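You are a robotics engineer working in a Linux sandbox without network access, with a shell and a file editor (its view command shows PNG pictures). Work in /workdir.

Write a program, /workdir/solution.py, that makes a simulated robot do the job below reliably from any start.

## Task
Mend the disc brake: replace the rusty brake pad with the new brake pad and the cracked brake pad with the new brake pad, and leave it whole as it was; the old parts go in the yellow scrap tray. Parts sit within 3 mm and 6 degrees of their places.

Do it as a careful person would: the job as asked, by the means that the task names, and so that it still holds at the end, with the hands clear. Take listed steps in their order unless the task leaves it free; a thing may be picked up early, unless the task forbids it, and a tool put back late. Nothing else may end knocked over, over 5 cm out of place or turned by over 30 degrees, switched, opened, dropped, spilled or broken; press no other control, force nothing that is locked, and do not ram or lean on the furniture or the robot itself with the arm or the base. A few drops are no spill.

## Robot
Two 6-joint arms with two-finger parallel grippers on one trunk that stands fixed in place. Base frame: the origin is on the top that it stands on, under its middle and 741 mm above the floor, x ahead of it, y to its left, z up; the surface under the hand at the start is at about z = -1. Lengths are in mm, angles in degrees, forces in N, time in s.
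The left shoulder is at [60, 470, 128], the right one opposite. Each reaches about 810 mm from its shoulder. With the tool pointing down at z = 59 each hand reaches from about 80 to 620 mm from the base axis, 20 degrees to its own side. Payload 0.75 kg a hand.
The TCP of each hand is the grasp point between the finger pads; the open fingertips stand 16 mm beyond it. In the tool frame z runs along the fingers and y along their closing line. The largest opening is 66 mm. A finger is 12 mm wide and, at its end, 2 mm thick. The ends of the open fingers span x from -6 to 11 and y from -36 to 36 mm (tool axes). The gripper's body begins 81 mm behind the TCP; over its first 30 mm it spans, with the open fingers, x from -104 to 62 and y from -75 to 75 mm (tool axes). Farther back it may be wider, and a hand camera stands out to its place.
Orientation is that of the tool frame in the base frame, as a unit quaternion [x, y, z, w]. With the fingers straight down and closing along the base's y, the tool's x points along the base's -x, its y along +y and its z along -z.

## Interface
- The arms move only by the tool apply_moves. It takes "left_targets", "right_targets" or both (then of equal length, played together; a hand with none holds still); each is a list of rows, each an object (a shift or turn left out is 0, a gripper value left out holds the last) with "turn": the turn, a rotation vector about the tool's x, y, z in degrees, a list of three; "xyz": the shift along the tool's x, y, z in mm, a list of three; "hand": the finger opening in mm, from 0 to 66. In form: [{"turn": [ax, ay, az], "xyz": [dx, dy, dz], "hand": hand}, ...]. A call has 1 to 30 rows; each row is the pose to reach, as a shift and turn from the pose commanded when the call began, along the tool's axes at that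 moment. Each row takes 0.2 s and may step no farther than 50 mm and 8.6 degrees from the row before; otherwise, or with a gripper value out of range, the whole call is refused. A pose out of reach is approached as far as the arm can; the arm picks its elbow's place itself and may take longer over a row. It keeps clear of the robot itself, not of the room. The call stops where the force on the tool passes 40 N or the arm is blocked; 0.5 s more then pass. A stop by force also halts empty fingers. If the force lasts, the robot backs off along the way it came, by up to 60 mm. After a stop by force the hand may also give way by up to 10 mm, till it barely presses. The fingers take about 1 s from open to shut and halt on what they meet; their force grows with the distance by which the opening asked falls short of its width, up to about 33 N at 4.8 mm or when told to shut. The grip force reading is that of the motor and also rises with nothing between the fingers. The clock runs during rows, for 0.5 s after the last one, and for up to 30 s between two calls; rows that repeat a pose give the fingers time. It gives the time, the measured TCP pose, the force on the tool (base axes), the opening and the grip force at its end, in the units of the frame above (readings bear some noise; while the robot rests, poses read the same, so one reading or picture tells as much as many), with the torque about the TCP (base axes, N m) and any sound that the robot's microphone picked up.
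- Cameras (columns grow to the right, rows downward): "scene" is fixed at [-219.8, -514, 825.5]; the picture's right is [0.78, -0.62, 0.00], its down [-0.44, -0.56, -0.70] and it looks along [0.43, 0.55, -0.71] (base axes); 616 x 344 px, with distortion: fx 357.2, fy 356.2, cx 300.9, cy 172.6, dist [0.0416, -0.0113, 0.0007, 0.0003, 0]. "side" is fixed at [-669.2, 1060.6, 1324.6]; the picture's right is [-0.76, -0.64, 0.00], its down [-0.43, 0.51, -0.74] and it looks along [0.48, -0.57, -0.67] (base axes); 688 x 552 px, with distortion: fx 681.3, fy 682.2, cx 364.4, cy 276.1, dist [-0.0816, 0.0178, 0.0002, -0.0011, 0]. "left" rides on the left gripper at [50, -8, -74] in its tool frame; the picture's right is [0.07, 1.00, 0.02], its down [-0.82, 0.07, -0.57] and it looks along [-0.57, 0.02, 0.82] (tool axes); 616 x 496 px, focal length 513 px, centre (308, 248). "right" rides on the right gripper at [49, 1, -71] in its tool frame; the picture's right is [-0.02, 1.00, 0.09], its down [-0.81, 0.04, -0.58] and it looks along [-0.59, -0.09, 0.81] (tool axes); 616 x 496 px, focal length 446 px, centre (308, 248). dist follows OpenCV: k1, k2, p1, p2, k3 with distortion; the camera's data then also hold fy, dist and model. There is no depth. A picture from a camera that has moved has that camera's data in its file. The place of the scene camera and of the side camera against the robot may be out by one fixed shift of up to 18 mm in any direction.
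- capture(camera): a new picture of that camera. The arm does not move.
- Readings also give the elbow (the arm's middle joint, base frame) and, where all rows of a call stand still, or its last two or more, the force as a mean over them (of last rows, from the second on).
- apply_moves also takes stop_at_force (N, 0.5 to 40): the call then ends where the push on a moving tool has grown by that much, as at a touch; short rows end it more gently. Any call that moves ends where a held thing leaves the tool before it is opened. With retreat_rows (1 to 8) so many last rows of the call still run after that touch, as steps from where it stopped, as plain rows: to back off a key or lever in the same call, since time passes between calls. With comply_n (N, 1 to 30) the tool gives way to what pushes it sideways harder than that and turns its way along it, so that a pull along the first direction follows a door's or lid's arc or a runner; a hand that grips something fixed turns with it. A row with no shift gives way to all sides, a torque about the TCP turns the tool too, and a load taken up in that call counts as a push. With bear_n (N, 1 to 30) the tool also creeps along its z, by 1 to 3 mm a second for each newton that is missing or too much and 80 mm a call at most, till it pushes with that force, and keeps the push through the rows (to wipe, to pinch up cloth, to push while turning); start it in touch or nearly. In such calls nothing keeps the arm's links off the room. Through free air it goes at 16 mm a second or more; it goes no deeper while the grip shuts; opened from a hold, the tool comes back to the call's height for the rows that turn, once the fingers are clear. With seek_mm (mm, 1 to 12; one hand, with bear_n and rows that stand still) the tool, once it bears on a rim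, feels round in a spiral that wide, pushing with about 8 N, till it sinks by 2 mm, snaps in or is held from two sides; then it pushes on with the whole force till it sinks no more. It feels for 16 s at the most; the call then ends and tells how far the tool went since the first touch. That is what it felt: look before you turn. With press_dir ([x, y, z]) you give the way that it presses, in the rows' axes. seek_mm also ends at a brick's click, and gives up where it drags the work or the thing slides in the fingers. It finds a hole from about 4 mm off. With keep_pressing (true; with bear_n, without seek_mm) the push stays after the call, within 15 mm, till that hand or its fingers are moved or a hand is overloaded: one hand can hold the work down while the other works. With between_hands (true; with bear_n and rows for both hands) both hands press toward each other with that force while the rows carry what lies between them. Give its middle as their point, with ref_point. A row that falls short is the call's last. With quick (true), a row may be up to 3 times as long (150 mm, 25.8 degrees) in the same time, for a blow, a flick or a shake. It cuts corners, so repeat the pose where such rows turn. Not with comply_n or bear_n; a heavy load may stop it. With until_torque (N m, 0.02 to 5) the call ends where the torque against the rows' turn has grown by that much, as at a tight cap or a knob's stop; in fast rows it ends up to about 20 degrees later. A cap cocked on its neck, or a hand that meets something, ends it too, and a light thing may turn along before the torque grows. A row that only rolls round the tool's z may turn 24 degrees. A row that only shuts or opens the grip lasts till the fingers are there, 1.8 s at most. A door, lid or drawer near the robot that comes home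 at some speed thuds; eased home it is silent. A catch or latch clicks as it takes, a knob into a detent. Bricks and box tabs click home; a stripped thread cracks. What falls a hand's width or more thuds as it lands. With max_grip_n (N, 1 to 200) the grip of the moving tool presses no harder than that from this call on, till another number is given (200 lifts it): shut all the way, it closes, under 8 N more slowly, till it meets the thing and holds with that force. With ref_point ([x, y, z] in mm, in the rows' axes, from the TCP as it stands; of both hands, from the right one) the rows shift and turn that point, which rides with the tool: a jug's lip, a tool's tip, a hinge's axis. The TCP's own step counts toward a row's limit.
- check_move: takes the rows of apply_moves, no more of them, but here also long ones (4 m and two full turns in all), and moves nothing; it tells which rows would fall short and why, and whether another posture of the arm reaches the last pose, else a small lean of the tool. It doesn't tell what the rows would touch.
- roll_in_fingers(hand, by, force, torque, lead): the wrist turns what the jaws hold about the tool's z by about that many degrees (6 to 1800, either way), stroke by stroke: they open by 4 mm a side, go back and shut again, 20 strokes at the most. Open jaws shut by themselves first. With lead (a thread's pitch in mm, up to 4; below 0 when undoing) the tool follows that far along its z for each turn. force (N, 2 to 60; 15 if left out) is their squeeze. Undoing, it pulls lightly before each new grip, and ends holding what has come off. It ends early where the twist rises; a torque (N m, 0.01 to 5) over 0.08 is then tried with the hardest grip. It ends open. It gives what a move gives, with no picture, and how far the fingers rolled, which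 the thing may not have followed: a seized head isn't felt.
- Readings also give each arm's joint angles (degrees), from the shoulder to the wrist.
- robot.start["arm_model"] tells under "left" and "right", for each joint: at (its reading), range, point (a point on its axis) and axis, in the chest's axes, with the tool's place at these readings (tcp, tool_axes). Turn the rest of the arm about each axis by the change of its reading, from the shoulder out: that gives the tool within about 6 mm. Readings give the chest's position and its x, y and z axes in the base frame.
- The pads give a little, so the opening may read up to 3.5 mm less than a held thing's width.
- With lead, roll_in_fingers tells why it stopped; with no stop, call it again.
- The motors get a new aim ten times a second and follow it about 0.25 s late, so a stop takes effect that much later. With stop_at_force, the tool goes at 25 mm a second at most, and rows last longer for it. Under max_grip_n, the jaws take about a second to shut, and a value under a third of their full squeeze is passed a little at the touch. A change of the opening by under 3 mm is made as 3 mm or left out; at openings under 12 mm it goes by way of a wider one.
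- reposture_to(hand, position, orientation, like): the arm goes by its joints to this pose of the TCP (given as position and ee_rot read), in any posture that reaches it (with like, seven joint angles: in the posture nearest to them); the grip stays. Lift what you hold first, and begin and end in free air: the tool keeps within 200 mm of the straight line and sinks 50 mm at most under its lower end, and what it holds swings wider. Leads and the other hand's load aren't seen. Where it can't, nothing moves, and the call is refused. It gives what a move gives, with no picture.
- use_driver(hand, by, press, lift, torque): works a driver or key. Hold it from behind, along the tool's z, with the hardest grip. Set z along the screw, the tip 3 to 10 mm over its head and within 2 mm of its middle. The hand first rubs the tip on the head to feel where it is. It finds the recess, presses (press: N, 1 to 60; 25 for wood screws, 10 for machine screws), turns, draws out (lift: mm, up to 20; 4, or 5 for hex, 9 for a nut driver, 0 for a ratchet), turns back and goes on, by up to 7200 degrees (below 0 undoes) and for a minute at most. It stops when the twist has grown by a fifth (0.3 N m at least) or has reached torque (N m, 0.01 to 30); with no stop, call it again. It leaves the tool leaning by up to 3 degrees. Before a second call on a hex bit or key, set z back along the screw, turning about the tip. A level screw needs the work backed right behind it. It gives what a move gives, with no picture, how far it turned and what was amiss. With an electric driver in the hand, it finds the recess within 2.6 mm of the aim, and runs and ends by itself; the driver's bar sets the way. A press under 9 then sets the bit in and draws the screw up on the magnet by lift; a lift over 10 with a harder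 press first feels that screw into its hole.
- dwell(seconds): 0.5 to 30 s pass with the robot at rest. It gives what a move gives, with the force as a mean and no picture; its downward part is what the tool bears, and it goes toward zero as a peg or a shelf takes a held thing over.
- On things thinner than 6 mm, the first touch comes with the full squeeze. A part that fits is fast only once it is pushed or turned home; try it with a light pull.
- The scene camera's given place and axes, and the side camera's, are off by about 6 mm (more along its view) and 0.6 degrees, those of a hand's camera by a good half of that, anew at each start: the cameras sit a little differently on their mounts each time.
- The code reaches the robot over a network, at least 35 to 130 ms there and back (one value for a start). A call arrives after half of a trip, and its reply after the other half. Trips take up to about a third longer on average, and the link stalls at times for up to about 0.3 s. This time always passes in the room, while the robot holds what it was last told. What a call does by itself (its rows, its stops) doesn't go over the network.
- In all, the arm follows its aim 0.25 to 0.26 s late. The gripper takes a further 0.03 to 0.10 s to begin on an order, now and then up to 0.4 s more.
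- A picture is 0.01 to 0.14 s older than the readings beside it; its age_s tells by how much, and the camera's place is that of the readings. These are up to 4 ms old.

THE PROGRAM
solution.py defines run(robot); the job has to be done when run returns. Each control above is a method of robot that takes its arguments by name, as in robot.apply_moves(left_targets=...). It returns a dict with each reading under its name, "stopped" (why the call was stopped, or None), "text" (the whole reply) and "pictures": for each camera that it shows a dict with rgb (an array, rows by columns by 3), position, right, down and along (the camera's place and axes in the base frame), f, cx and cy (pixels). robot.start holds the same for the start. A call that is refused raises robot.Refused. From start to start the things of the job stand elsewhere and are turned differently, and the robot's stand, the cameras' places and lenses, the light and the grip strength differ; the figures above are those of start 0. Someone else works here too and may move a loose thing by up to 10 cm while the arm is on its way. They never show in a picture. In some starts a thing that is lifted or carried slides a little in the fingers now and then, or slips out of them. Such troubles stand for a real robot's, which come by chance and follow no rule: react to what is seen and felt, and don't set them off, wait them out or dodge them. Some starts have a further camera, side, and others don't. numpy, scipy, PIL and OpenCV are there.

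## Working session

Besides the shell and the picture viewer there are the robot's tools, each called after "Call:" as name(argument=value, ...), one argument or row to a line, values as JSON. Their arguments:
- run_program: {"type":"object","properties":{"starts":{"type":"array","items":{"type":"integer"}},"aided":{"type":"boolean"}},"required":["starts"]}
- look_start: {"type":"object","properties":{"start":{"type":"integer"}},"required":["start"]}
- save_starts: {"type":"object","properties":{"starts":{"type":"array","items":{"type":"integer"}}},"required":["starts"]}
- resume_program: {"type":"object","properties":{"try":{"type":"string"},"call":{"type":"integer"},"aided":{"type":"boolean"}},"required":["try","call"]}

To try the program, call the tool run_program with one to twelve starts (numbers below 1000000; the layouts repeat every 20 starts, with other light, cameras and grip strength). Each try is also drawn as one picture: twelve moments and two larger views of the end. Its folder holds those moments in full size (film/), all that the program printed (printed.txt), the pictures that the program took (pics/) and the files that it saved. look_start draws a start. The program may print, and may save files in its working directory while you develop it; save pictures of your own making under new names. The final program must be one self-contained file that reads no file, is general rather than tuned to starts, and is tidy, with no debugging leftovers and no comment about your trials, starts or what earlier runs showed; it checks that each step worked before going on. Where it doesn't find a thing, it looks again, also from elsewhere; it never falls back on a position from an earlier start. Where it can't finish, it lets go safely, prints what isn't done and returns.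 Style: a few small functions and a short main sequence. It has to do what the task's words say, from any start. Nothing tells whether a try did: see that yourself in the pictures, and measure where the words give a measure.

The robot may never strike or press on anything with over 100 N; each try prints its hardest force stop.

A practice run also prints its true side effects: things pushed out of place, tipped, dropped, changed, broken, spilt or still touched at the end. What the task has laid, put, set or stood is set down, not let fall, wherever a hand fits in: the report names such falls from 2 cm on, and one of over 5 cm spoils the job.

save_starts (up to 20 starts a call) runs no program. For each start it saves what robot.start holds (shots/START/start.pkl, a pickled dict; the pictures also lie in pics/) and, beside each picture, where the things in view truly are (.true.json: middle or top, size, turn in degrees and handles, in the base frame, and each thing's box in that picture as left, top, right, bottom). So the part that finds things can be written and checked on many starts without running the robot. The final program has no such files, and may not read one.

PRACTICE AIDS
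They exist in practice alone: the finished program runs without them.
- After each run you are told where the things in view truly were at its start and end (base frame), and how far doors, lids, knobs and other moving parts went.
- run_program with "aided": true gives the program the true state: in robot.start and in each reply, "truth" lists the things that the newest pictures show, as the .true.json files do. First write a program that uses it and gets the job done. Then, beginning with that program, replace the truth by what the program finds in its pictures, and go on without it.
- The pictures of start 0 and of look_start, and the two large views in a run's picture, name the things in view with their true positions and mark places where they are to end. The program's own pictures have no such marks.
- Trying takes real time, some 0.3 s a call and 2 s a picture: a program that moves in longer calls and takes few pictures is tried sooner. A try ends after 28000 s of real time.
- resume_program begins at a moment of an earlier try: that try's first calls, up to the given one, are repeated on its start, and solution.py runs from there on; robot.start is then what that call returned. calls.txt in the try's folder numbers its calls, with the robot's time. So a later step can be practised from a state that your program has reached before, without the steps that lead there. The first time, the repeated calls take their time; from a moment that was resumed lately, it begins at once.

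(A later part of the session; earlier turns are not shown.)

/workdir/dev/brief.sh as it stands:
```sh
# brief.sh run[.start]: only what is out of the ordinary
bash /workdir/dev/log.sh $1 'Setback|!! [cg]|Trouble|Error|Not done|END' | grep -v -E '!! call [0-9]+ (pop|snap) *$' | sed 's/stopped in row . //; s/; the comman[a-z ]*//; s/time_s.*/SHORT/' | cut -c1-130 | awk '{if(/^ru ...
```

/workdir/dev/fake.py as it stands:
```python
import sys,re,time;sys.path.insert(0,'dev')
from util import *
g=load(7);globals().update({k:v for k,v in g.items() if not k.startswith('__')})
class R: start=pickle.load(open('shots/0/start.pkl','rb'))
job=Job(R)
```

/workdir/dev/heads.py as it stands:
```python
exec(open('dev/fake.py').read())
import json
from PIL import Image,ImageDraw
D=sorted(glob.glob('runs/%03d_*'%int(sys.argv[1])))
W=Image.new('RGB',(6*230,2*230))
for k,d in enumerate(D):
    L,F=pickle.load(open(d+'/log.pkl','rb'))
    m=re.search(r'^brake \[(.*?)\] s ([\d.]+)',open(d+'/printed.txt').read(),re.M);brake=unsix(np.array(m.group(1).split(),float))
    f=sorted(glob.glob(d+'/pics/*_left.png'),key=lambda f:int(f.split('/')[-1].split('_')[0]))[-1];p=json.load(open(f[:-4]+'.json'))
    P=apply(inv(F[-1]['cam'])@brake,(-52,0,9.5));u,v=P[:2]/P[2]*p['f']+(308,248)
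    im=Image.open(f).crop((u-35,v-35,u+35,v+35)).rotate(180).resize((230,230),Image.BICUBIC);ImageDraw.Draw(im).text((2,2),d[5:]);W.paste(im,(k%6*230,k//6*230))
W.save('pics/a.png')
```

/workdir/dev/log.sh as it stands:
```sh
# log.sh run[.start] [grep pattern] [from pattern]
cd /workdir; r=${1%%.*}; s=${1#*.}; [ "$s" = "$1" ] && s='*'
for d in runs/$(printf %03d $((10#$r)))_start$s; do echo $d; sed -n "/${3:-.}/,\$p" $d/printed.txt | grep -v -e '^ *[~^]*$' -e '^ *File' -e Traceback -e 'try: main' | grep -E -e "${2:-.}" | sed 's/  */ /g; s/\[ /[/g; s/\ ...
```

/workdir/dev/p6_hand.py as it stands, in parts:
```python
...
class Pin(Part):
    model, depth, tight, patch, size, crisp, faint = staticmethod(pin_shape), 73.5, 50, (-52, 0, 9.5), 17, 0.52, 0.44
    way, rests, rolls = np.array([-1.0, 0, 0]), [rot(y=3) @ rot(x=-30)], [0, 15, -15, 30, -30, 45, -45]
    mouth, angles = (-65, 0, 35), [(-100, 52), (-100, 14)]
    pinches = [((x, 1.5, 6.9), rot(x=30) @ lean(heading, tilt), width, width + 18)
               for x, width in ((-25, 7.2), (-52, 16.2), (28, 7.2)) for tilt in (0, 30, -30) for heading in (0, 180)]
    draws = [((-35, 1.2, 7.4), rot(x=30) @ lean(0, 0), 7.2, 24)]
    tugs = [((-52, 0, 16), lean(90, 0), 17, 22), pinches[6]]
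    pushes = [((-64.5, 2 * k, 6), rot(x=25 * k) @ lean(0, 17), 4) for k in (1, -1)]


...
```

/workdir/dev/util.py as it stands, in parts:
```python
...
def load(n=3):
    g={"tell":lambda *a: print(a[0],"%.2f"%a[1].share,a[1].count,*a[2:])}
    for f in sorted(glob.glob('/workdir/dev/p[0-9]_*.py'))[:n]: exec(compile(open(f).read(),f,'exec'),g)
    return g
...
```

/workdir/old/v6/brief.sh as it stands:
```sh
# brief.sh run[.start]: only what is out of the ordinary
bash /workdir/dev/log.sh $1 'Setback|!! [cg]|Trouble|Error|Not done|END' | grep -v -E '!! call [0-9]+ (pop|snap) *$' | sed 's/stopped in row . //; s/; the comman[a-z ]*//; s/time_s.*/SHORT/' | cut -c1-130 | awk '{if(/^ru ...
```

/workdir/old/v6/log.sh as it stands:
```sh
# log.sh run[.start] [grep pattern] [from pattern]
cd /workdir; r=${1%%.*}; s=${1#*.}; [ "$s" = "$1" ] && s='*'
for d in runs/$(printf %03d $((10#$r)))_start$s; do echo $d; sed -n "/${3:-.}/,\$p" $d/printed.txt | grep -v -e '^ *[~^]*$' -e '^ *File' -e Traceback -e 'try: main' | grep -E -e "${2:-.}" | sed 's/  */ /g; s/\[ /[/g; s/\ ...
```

```bash
cd /workdir && mkdir -p old/v9 && cp dev/p*.py old/v9/ && sed -i "s/; echo$/ | sed 's\/ !! call [0-9]* ([a-z]* hand): the arm was blocked[^|]*|\/B\/g'; echo/" dev/brief.sh && bash dev/brief.sh 40; grep -h 'grasp pad pin' runs/040_*/printed.txt | sed 's/grasp pad pin//; s/off.*opening//' | tr '\n' ';'; python3 dev/heads.py 40
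```

```text
040_start1020:  !! call 69 stopped in row 14 (right hand): the held thing left the tool| Setback: the pad cover left the fingers.| Setback: the pad cover has moved.| END calls 942 time 1381.6 cpu 170| 
040_start1022: END calls 611 time 844.0 cpu 72| 
040_start1024: B B  !! call 477 (right hand): the held thing left the tool| Setback: the pad pin left the fingers.| B B B B B B B B B B Setback: the pad cover has moved.| END calls 703 time 967.2 cpu 84| 
040_start1025: B Setback: the left arm was stopped.| Setback: the pad cover has moved.| END calls 650 time 924.5 cpu 82| 
040_start1026: END calls 634 time 872.7 cpu 70| 
040_start1027:  !! go left [0.3 0 -3.3] 0.4574097959773959| END calls 644 time 921.8 cpu 114| 
040_start1028:  !! call 109 (right hand): the held thing left the tool| Setback: the pad pin left the fingers.| Setback: the pad pin was missed.| Setback: the pad pin was missed.| B B B B B B B B B B B B B B B B B B B B B B  !! call 346 (right hand): the force on the tool passed its limit at 40 N (the reading |  !! call 347 (right hand): the force on the tool passed its limit at 45 N (the reading | Setback: the pad pin does not come out.| Setback: the pad pin was missed.| B B B B B B  !! go left [-0.4 -0.1 -2.8] 0.2707363329407574| Setback: the right arm was stopped.| Setback: the right arm was stopped.|  !! go left [-0.8 -0.7 -1] 0.3564531800198828| B B B 
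040_start1031: Setback: the pad cover has moved.| END calls 650 time 891.1 cpu 78| 
040_start1037: END calls 636 time 899.0 cpu 73| 
040_start63:  !! go left [1 -0.8 -3.1] 0.26081726841065345| END calls 630 time 872.1 cpu 72| 
 0 0 5  16.0 16.8; 0 0 5  7.0 7.1; 1 0 5  4.2 7.1; 0 0 5  15.6 16.3; 0 0 5  7.0 6.9; 0 0 5  3.9 6.9; 0 0 5  16.2 16.9; 0 0 5  7.2 7.2; 0 0 5  4.3 7.2; 0 0 5  4.3 7.2; 0 0 5  16.3 16.9; 0 0 5  7.2 7.1; 0 0 5  4.2 7.1; 0 0 5  15.7 16.5; 0 0 5  7.0 7.0; 0 0 5  4.3 7.0; 0 0 5  16.0 16.8; 0 0 5  7.2 7.1; 0 0 5  4.4 7.1; 0 1 5  15.5 16.7; 0 1 5  15.5 16.7; 0 0 5  15.5 7.4; 0 1 5  15.5 16.7; 0 0 5  13.7 7.4; 0 1 5  13.7 16.7; 0 0 5  7.8 7.4; 0 0 5  13.7 7.4; 0 0 5  7.8 7.4; 0 0 5  4.8 7.4; 0 0 5  15.8 16.9; 0 0 5  7.3 7.1; 0 0 5  4.3 7.1; 0 0 5  16.3 17.2; 0 0 5  7.3 7.3; 0 0 5  4.3 7.3; 0 1 5  14.9 16.1; 0 0 5  7.3 7.2; 0 0 5  4.3 7.2;
```

View /workdir/pics/a.png

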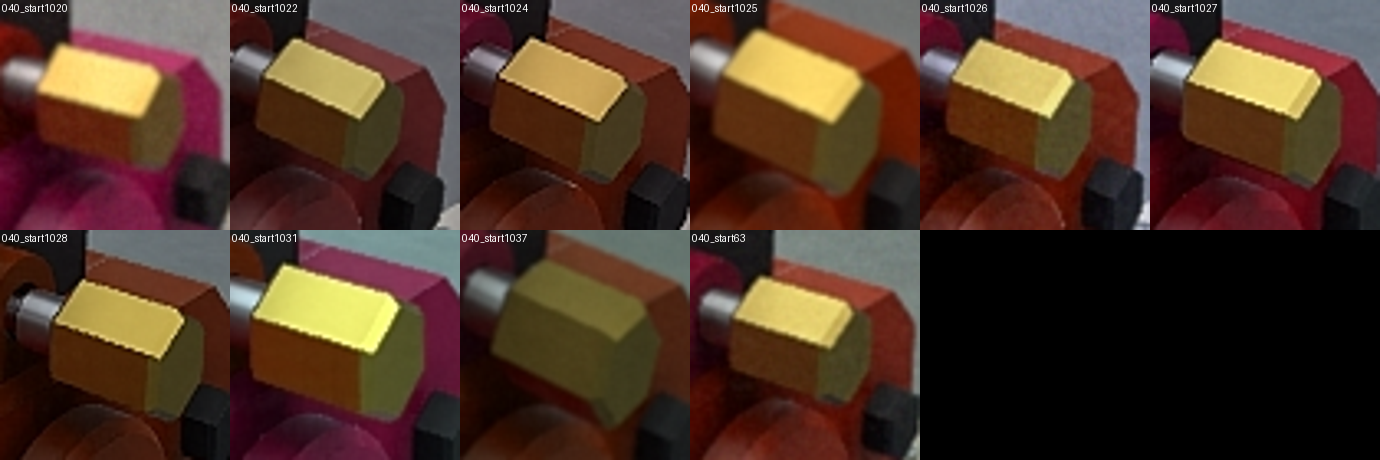

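```bash
cd /workdir && sed -i 's/((-25, 7.2), (-52, 16.2), (28, 7.2))/((-25, 5.6), (-52, 16.2), (28, 5.6))/' dev/p6_hand.py; bash dev/log.sh 40.1028 'shove|grasp|Setback|inspect |pop|snap|go left|sight \[.*\] [01]' 'grasp pad pin' | grep -v -E '^[0-9]+ sight' | sed 's/stopped in row . (right hand): the arm was blocked.*comman/B/' | awk '/grasp rusty/{skip=1} /grasp pad pin/{skip=0} /Setback/{print;next} !skip' | cut -c1-420 | head -60
```

```text
runs/040_start1028
grasp pad pin 0 1 5 off [0.6 -0.3 -1.9 0.4 0 -0] opening 15.5 16.7
0.0/0.2 1.4/0.2 2.9/0.2 4.3/0.2 5.8/0.3 7.2/0.2 8.7/0.3 10.1/0.3 11.6/0.3 13.0/0.4 14.5/0.4 15.9/0.8 17.3/2.1 18.4/9.0 
Setback: the pad pin left the fingers.
120 inspect [0 -0.2 0 0.3 -0 0.7] share 0.79 688 fill 0.89 pad pin [0 0.3 0.1 0.3 -0 0.7]
0.0/6.4 0.1/13.0 0.3/19.1 3.0/26.9 0.0/4.3 0.9/9.5 
grasp pad pin 0 1 5 off [0.8 -0.4 0.8 0.4 0.3 0] opening 15.5 16.7
0.0/0.2 1.4/0.2 2.8/0.2 4.3/0.3 5.7/0.4 7.2/0.4 8.6/0.3 10.1/0.5 11.5/0.5 12.9/0.6 14.3/0.7 15.8/0.9 17.1/2.1 18.2/8.0 18.1/11.1 18.8/17.5 0.0/10.7 0.0/17.4 2.0/24.2 0.0/2.9 0.8/6.7 
grasp pad pin 0 0 5 off [-0 -0.1 -0.5 -0.2 0.2 -0.1] opening 15.5 7.4
Setback: the pad pin was missed.
192 inspect [-3.8 -1 0.4 0.2 0.5 1] share 0.70 779 fill 0.90 pad pin [-4 0.2 0.1 0.2 0.4 1]
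0.0/7.5 0.4/14.4 0.6/19.5 3.0/21.8 0.0/0.2 1.2/1.5 2.0/5.7 2.0/8.9 
grasp pad pin 0 1 5 off [1.7 -0.1 2.1 -0 0.4 0.1] opening 15.5 16.7
0.0/0.1 1.4/0.1 2.9/0.2 4.3/0.2 5.8/0.2 7.2/0.2 8.7/0.2 10.1/0.3 11.5/0.4 12.9/0.4 14.4/0.4 15.8/0.5 17.3/2.1 18.3/6.5 18.4/11.7 0.0/6.8 0.3/14.0 0.2/21.4 0.0/3.5 0.3/8.1 
grasp pad pin 0 0 5 off [0.8 -0.5 0.5 0.1 0.2 0.2] opening 13.7 7.4
Setback: the pad pin was missed.
260 inspect [1.6 -0.9 -0.1 -0.3 -0.3 1.5] share 0.63 800 fill 0.89 pad pin [-10.5 0 0.1 -0.4 -0.2 1.5]
0.0/5.5 1.1/12.4 1.1/20.1 0.0/3.4 0.9/7.5 
grasp pad pin 0 1 5 off [2 0.4 0.4 -0.1 0.4 -0] opening 13.7 16.7
0.0/0.2 1.4/0.1 2.9/0.1 4.3/0.1 5.8/0.2 7.3/0.2 8.7/0.2 10.2/0.2 11.6/0.2 13.1/0.3 14.5/0.3 16.0/0.4 17.4/0.6 18.9/0.7 20.4/1.4 21.9/1.6 23.3/1.7 24.8/1.8 26.3/3.5 27.7/6.1 0.0/5.8 0.3/12.3 0.6/18.4 3.0/21.8 0.0/-1.5 2.0/-0.8 2.0/0.2 2.0/2.4 2.0/9.8 
grasp pad pin 0 0 5 off [-2 0.7 2.4 -0.1 -0.3 -0.1] opening 7.8 7.4
0.0/0.1 1.4/0.2 2.8/0.2 4.3/0.2 5.7/0.1 7.2/0.1 8.6/0.2 10.1/0.2 11.5/0.2 13.0/0.3 14.4/0.4 15.8/1.1 17.1/1.7 18.3/1.9 19.8/2.7 21.0/3.6 22.2/4.8 23.3/5.0 24.7/6.0 25.9/7.2 27.0/9.1 27.9/10.2 29.0/10.4 30.4/11.9 31.5/12.0 32.9/14.0 33.8/16.5 34.0/16.9 34.0/17.9 34.0/18.3 
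Setback: the pad pin does not come out.
359 inspect [4 -0.5 0.3 -0.1 0.2 1] share 0.74 878 fill 0.89 pad pin [-32.2 -0.2 0.2 -0 0.2 1]
0.0/7.5 0.0/12.2 1.2/21.1 0.0/4.3 0.7/8.7 
grasp pad pin 0 0 5 off [2.6 0.2 2.9 0.2 0.2 -0.2] opening 13.7 7.4
Setback: the pad pin was missed.
392 inspect [4.1 -0.6 -0 -0.5 -0.2 1.2] share 0.71 877 fill 0.91 pad pin [-32 -0.3 0.1 -0.5 -0.1 1.2]
0.0/7.3 0.0/13.8 0.3/21.0 0.0/4.1 0.7/7.3 
grasp pad pin 0 0 5 off [-0 0.3 0 0.3 -0.4 -0.5] opening 7.8 7.4
0.0/0.2 1.4/0.2 2.9/0.2 4.3/0.2 5.8/0.2 7.3/0.3 8.7/0.3 10.2/0.3 11.6/0.3 13.1/0.7 14.4/0.8 15.8/1.0 17.3/1.1 18.7/1.0 20.2/1.2 21.6/2.2 22.8/2.4 24.2/3.2 
 !! call 431 Bded pose is now the measured pop 
25.5/7.2 25.9/106.0 0.0/6.7 0.0/12.1 0.0/14.9 2.0/15.2 2.0/15.1 0.0/6.8 0.0/12.4 0.8/21.2 0.0/3.6 0.9/11.3 
Setback: the right arm was stopped.
Setback: the right arm was stopped.
grasp pad pin 0 0 5 off [-0.9 4.7 2.6 -1 -0.2 0.2] opening 4.8 7.4
 sight [-97 2.8 -1.9 -0.1 1 1.1] 0.83 0.90
 sight [-82.5 1.2 -0.9 -0.3 0.3 -0.1] 0.78 0.87
0.0/1.4 0.0/5.0 0.1/9.5 0.0/16.8 0.0/20.7 0.3/27.0 0.0/30.7 0.4/32.2 1.4/32.6 2.8/33.1 4.1/33.4 5.5/37.4 5.8/39.2 6.7/40.1 7.9/40.2 8.0/40.4 8.0/40.4 
 sight [-35.7 0.3 -0.2 -0.6 -0.2 0.1] 0.73 0.89
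0.0/4.4 0.8/4.5 2.3/4.7 3.8/4.7 5.3/4.9 6.8/4.7 8.4/5.0 9.8/5.0 11.4/5.7 12.7/5.7 14.2/5.8 15.7/7.5 16.8/8.5 18.0/10.8 18.8/13.7 19.5/16.1 20.2/16.3 21.7/16.7 23.1/17.5 24.3/18.4 25.7/18.5 27.2/19.9 28.3/20.3 29.6/21.1 31.0/21.6 32.3/23.7 33.3/25.4 34.0/26.3 34.0/27.0 34.0/29.6 34.0/31.3 34.0/32.5 34.0/34.4 34.0/35.4 34.0/36.7 34.0/37.3 
 !! call 955 B snap 
34.0/39.2 
963 inspect [-0.3 0.4 0 0.1 0 -0.1] share 0.75 699 fill 0.86 pad pin [-0.3 0.3 0 0.1 0 -0.1]
0.0/10.0 0.0/19.2 3.0/26.0 0.0/6.6 
grasp pad cover 0 0 5 off [0.6 4.7 -0.8 -1.4 0.9 0.3] opening 48.5 48.6
 sight [2.1 0.6 81.7 1.3 -2.1 -0.8] 0.93 0.99
 sight [0.1 -0.7 61.6 -0.1 -0.5 -0.5] 0.76 0.99
0.0/-0.8 0.1/3.5 0.0/7.1 0.8/9.9 0.0/16.7 0.0/22.5 0.0/28.4 0.0/33.7 0.0/39.1 0.0/45.4 0.0/51.3 0.0/53.0 1.7/56.2 2.9/56.5 5.4/56.5 8.0/56.7 8.0/56.8 
 sight [0.6 0.3 1.2 1.2 -0.4 -0] 0.89 0.81
0.0/3.4 0.8/6.6 1.7/6.9 4.2/7.2 6.8/7.7 
 !! call 1064 snap 
9.2/8.5 
1074 inspect [0.3 -0.1 0.1 0.3 -0.3 0] share 0.87 634 fill 0.77 pad cover [0.4 -0.1 0.1 0.3 -0.3 0]
```

```bash
cd /workdir && cat > dev/pinlog.py <<'E'
import pickle,sys,re,numpy as np
r,s=sys.argv[1].split('.');a,b,k=map(int,sys.argv[2:5]);d=f'/workdir/runs/{int(r):03d}_start{s}'
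L,_=pickle.load(open(d+'/log.pkl','rb'))
S={int(l.split()[1]):re.sub(r' +',' ',l.strip()[6:]).replace('[ ','[') for l in open(d+'/printed.txt') if 'shove' in l}
for e in L[a-1:b:k]:
    print(S.get(e['n'],str(e['n'])+' '+str(e['r'].get('right_position'))),'B'*bool(e['r'].get('stopped')),*[t['centre'] for t in e['r'].get('truth') or [] if t['name']=='pad pin'])
E
python3 dev/pinlog.py 40.1028 922 956 2; echo; python3 dev/pinlog.py 40.1028 326 347 2; grep -n "call.*blocked" runs/040_start1024/printed.txt | awk '{printf "%s ",$4}'
```

```text
922 3.8 4.7 [-0.2 1.5 -0.3] [-0. 0.3 0.3] [-5.6 2.6 -0.2] 3.3  [275.0, 29.0, 147.0]
924 6.8 4.7 [-0.3 2.1 0.1] [0.1 0.3 0.3] [-9.3 -0.7 5.4] 3.3  [275.0, 29.0, 147.0]
926 9.8 5.0 [-0.3 2.1 -0.1] [0.1 0.3 0.4] [-12.9 -8. 0.2] 3.3  [275.0, 29.0, 147.0]
928 12.7 5.7 [-0.2 1.8 0.1] [0. 0.1 0.1] [-17. -10.7 -1.2] 3.3  [276.0, 29.0, 147.0]
930 15.7 7.5 [-0.2 1.4 -0.5] [-0.1 -0.1 0.1] [-18.4 -6.1 0.1] 3.3  [278.0, 29.0, 147.0]
932 18.0 10.8 [-0.2 1.5 0.2] [0. -0.1 0.2] [-18. 3.9 0.2] 3.3  [281.0, 29.0, 147.0]
934 19.5 16.1 [-0.3 2.4 1. ] [0.2 0. 0.2] [0.9 3.6 1.7] 3.3 B [287.0, 30.0, 147.0]
936 21.7 16.7 [-0.2 1.8 -0.2] [0.4 0.3 0.1] [1.1 3.7 1.8] 3.3 B [287.0, 30.0, 147.0]
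938 24.3 18.4 [-0.2 1.8 -0.7] [0.3 0.2 0.3] [0.1 4.2 1.6] 3.3 B [289.0, 30.0, 147.0]
940 27.2 19.9 [-0.2 1.5 -0.3] [0.2 0.3 0.1] [0.1 1. 0.2] 3.3 B [291.0, 30.0, 147.0]
942 29.6 21.1 [-0.2 1.7 -1.7] [0.2 0.2 0.3] [1.1 4.1 0.8] 3.3 B [292.0, 30.0, 147.0]
944 32.3 23.7 [-0.1 0.9 -0.8] [0.1 -0.2 0.4] [-0.1 0.2 0. ] 3.3 B [294.0, 31.0, 147.0]
946 34.0 26.3 [-0. 0.3 -2. ] [0.3 -0.3 0.3] [0.3 3.2 0.9] 3.3 B [296.0, 31.0, 147.0]
948 34.0 29.6 [0. -0.2 -3.2] [0.2 0.1 0.2] [1.3 4.6 0.9] 3.3 B [301.0, 31.0, 147.0]
950 34.0 32.5 [0.2 -1.8 -5.3] [-0.3 0.1 0.3] [1.1 2. 0.1] 3.3 B [303.0, 32.0, 147.0]
952 34.0 35.4 [0.3 -2.6 -6.8] [-0.5 0.4 0.4] [1.1 3.6 0.7] 3.3 B [305.0, 32.0, 147.0]
954 34.0 37.3 [0.4 -3. -8.8] [-0.3 0.2 0.6] [0.6 2.7 1.6] 3.3 B [308.0, 32.0, 147.0]
956 [248.0, 20.1, 145.5]  [310.0, 33.0, 147.0]

326 11.5 0.2 [-0. 0.1 -0.3] [-0.2 -0.6 -0.4] [17.8 6.9 -0.1] 7.8  [297.0, 31.0, 147.0]
328 14.4 0.4 [-0. 0.1 -0. ] [-0.1 -0.8 -0.1] [21.7 8.3 -0.4] 7.8  [297.0, 31.0, 147.0]
330 17.1 1.7 [0. -0.2 0.4] [0.1 -0.4 -0.5] [24.2 10.9 0.4] 7.8  [296.0, 31.0, 147.0]
332 19.8 2.7 [0.1 -1.2 0.1] [0. -0.2 -0.5] [0.2 1.2 -0.2] 7.8 B [295.0, 31.0, 147.0]
334 22.2 4.8 [0.1 -0.8 -0. ] [-0.1 -0.1 -0.7] [-0.3 -0.6 0.3] 7.8 B [293.0, 30.0, 147.0]
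336 24.7 6.0 [0.1 -0.8 -0.2] [0. -0.3 -0.6] [-1.1 -2.1 -0.4] 7.8 B [291.0, 30.0, 147.0]
338 27.0 9.1 [0.1 -1. -0.2] [-0. 0.1 -0.3] [-1.4 -0.8 0.1] 7.8 B [288.0, 30.0, 147.0]
340 29.0 10.4 [0.1 -1. 0.2] [-0.2 0.2 -0.5] [-0.8 -0.3 -0.9] 7.8 B [287.0, 30.0, 147.0]
342 31.5 12.0 [0.1 -1. 0.1] [-0. 0.3 -0.9] [-0.4 -0.1 0.1] 7.8 B [285.0, 29.0, 147.0]
344 33.8 16.5 [0.1 -1.2 0.1] [0.4 0.4 -0.6] [0.1 0.4 0.1] 7.8 B [281.0, 29.0, 147.0]
346 34.0 17.9 [0.1 -1.2 0.2] [0.5 0.2 -0.4] [-0.6 -0.8 0.5] 7.8 B [280.0, 29.0, 147.0]
122 123 575 576 577 578 579 580 581 582 583 584 
```

```bash
cd /workdir && cat dev/p6_hand.py
```

```text
# ---------------------------------------------------------------- hands and parts

PINCH = at(-3.6, 0, -12)  # from the middle of the fingertips to the tool's frame
POCKET = Shape([box(70, 70, (-20, 27))], step=100)  # a rack may hide so much of a standing pad
GRIPPER = Shape([box(25, 75, (-111, -81)), box((-104, 62), 20, (-111, -81)), box((40, 68), 25, (-81, -66)),
                 box(35, 35, (-220, -111))], step=10)
SLEEVE = Shape([box(30, 30, (100, FOREARM + 30))], step=25)
TRUNK = Shape([apply(at(-8) @ rot(y=-90), rod((-20, 55, 120), (56, 56, 45), sides=10)),
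               apply(rot(y=-108), rod((60, 600), 36, sides=10)),
               *[apply(at(60, y) @ rot(y=-90), rod((-20, 180), 80, sides=8)) for y in (-470, 470)]], step=100)


class Hand(Arm):
    """An arm with its camera, whose place on the gripper is measured from the fingers' outline."""

    def __init__(self, robot, side):
        super().__init__(robot, side)
        view = View(robot.start["pictures"][side])
        fit = Fit([view], [(finger_shapes(self.opening)[0], at())], self.pose, (2, 2, 4, 0.25, 0.25, 0.25), view.pose)
        for change in np.random.default_rng(0).normal(size=(200, 6)) * (1.7, 1.7, 1.7, 0, 0, 0):
            fit.refine(change, (12, 8, 5, 3, 2, 1.2, 0.8))
        fit.refine()
        self.bracket, self.camera = inv(self.pose) @ view.pose, inv(fit.pose) @ view.pose
        self.load = self.held = None  # the part in hand, and its pose in the tool's frame
        self.grip, self.width, self.setbacks = None, 0, 0  # how that part was taken, and how often that has failed since

    def view(self):
        time.sleep(0.3)
        view = View(self.robot.capture(camera=self.side)["pictures"][self.side])
        self.q = self.inverse(view.pose @ inv(self.bracket))
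        return self.mounted(view)

    def mounted(self, view):
        view.pose, view.screens = self.pose @ self.camera, self.screens()
        return view

    def screens(self):
        """The fingers and what they hold, as (shape, pose)."""
        return [(finger_shapes(self.opening)[1], self.pose)] + ([(self.load.shape, self.pose @ self.held)] if self.load else [])

    def heading(self, point):
        """The easy way to face a point: outward from the shoulder, but across if the point is near it."""
        way = (point - self.shoulder)[:2]
        return bearing(way) - np.sign(self.shoulder[1]) * np.interp(norm(way), (220, 360), (65, 0))

    def viewpoint(self, point, distance, dip, heading=None, roll=0.0):
        """The pose for viewing a point from a heading and dip, or from as near to that dip as the arm can."""
        heading = self.heading(point) if heading is None else heading
        lens = rot(z=roll) @ at(z=-distance) @ rot(y=25) @ at(*-middle(self.camera))
        poses = [aim(*point, heading, 90 - dip + change) @ lens for change in sorted(range(-20, 50, 4), key=abs)]
        return max(poses, key=lambda T: min(self.room(T), 2))

    def look(self, *where, height=0.0):
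        self.travel(self.viewpoint(*where), height, 12, None if self.load else OPEN)
        return self.view()

    def retire(self):
        """Goes up and to its own side, out of the other hand's way."""
        side = np.sign(self.shoulder[1])
        self.travel(aim(*self.shoulder + (160, -190 * side, 200), -50 * side, 10), within=25)

    def send(self, path, hand=None):
        went = super().send(path, hand)
        if self.load and self.opening < self.width - 3.5:
            raise Trouble(f"the {self.unload().name} left the fingers")
        return went

    def unload(self):
        part, self.load = self.load, None
        if part:
            part.pose = self.pose @ self.held
        return part

    def let_go(self, wider=20):
        """Opens the fingers and draws them back."""
        self.unload()
        self.fingers(min(self.opening + wider, OPEN))
        self.go(at(z=15) @ self.pose @ at(z=-35), 8, 12)


class Part:
    """A part of the brake at a scale. Its frame is the brake's while it sits in a seat that is not turned.

    Each kind tells: way and depth, how it comes out of its seat; tight, over how much of that depth it resists;
    crisp and faint, the least share of its edges that show where it is sought and where it is expected;
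    least, the merit that a find needs; tinted, how many of its solids have its colour; patch and size, where these are;
    rests, how it can be set down; perches, how else it can come to lie; flips, poses that look much alike;
    pinches, where the fingertips take it, as (point, turn, width, opening); draws, the same in its seat; tugs, the same
    to loosen it first; pushes, where they press it home; rolls, turns about the pin's axis that leave it the same;
    mouth and angles, where its way in is watched, and from which headings and dips.
    """

    way, least, tinted, perches, draws, tugs, pushes, rolls, flips = UP, 40, 1, [], [], [], [], [0], [at()]
    mouth, angles = (0, 0, 25), [(-100, 18), (-48, 18)]

    def __init__(self, name, colour, scale, turn=0):
        self.name, self.colour, self.seat = name, colour, rot(z=turn)
        self.shape, self.depth, self.tight = self.model(scale), self.depth * scale, self.tight * scale
        self.grips, self.seat_grips, self.first_grips = (
            [(at(*np.multiply(point, scale)) @ way @ PINCH, width * scale, opening) for point, way, width, opening in pinches]
            for pinches in (self.pinches, self.draws or self.pinches, self.tugs))
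        self.twins = [at(z=9.5 * scale) @ rot(x=roll) @ at(z=-9.5 * scale) for roll in self.rolls]
        self.presses = [(at(*np.multiply(point, scale)) @ way @ PINCH, opening) for point, way, opening in self.pushes]
        self.pose, self.seated, self.screens, self.misses, self.searches = None, False, [], [], 0

    def centre(self, T=None):
        return apply(self.pose if T is None else T, (self.shape.corners.min(0) + self.shape.corners.max(0)) / 2)

    def doubts(self, grips):
        """How much the misses so far speak against each of some grips."""
        return np.array([sum(1 + 3 * (grip is g) + 2 * (width == w) for g, w in self.misses) for grip, width, _ in grips])

    def lying(self, point, turn):
        """Its pose when it rests on a point, turned so."""
        return at(*(point - np.r_[self.centre(turn)[:2], apply(turn, self.shape.corners)[:, 2].min()])) @ turn

    def lyings(self, point, count=None):
        """Its poses on a point, in so many of its rests and with any heading."""
        return np.array([self.lying(point, rot(z=yaw) @ rest) for rest in self.rests[:count] for yaw in range(0, 360, 30)])


def lean(heading, tilt):
    return aim(0, 0, 0, heading, tilt)


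class Cover(Part):
    model, depth, tight, patch, size, crisp, faint = staticmethod(cover_shape), 55, 7, (0, 0, 17), 62, 0.75, 0.53
    rests = [at(), rot(x=90), rot(x=180), rot(y=-90)]
    pinches = [((0, 0, 26), lean(heading, tilt), 47.2, OPEN) for tilt in (25, 45, -45) for heading in (90, -90)]
    pinches += [((0, 0, 14), lean(heading, tilt), 47.2, OPEN) for tilt in (135, -135, 90, -90, 180, 0) for heading in (90, -90)]
    pinches += [((15, 27 * k, 16.5), lean(180 + 45 * k, 90) @ rot(z=roll), 33, 52) for k in (-1, 1, 0) for roll in (90, -90)]
    pushes = [((0, 0, 37), rot(y=-tilt) @ lean(heading, 0), 46) for tilt in (0, 20) for heading in (0, 180)]


class Pin(Part):
    model, depth, tight, patch, size, crisp, faint = staticmethod(pin_shape), 73.5, 50, (-52, 0, 9.5), 17, 0.52, 0.44
    way, rests, rolls = np.array([-1.0, 0, 0]), [rot(y=3) @ rot(x=-30)], [0, 15, -15, 30, -30, 45, -45]
    mouth, angles = (-65, 0, 35), [(-100, 52), (-100, 14)]
    pinches = [((x, 1.5, 6.9), rot(x=30) @ lean(heading, tilt), width, width + 18)
               for x, width in ((-25, 5.6), (-52, 16.2), (28, 5.6)) for tilt in (0, 30, -30) for heading in (0, 180)]
    draws = [((-35, 1.2, 7.4), rot(x=30) @ lean(0, 0), 7.2, 24)]
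    tugs = [((-52, 0, 16), lean(90, 0), 17, 22), pinches[6]]
    pushes = [((-64.5, 2 * k, 6), rot(x=25 * k) @ lean(0, 17), 4) for k in (1, -1)]


class Pad(Part):
    model, depth, tight, patch, size, crisp, faint = staticmethod(pad_shape), 40.5, 4, (-17.5, 0, 0), 45, 0.57, 0.55
    tinted, perches = 2, [rot(x=90), rot(x=-90)]
    rests, flips = [at(), rot(y=90), rot(y=-90)], [at(), at(-35) @ rot(z=180)]
    pinches = [((-17.5, 0, 41), lean(heading, tilt), 4.5, 26) for tilt in (25, 35, 45) for heading in (90, -90)]
    pinches += [((-17.5, 0, 40), lean(heading, tilt), 21.4, 40) for tilt in (55, -55) for heading in (0, 180)]
    pinches += [((-12.7, 0, -18), lean(heading, tilt), 54, OPEN) for tilt in (90, -90, 65, -65, 115, -115) for heading in (0, 180)]
    pinches += [((-17.5, 0, 14), lean(heading, tilt) @ at(z=1), 21.4, 40) for tilt in (90, -90) for heading in (0, 180)]
    pinches += [((-12.7, 0, -22), lean(heading, tilt), 14.1, 34) for tilt in (90, -90, 150, -150) for heading in (90, -90)]


class OldPad(Pad):
    least = 70
```

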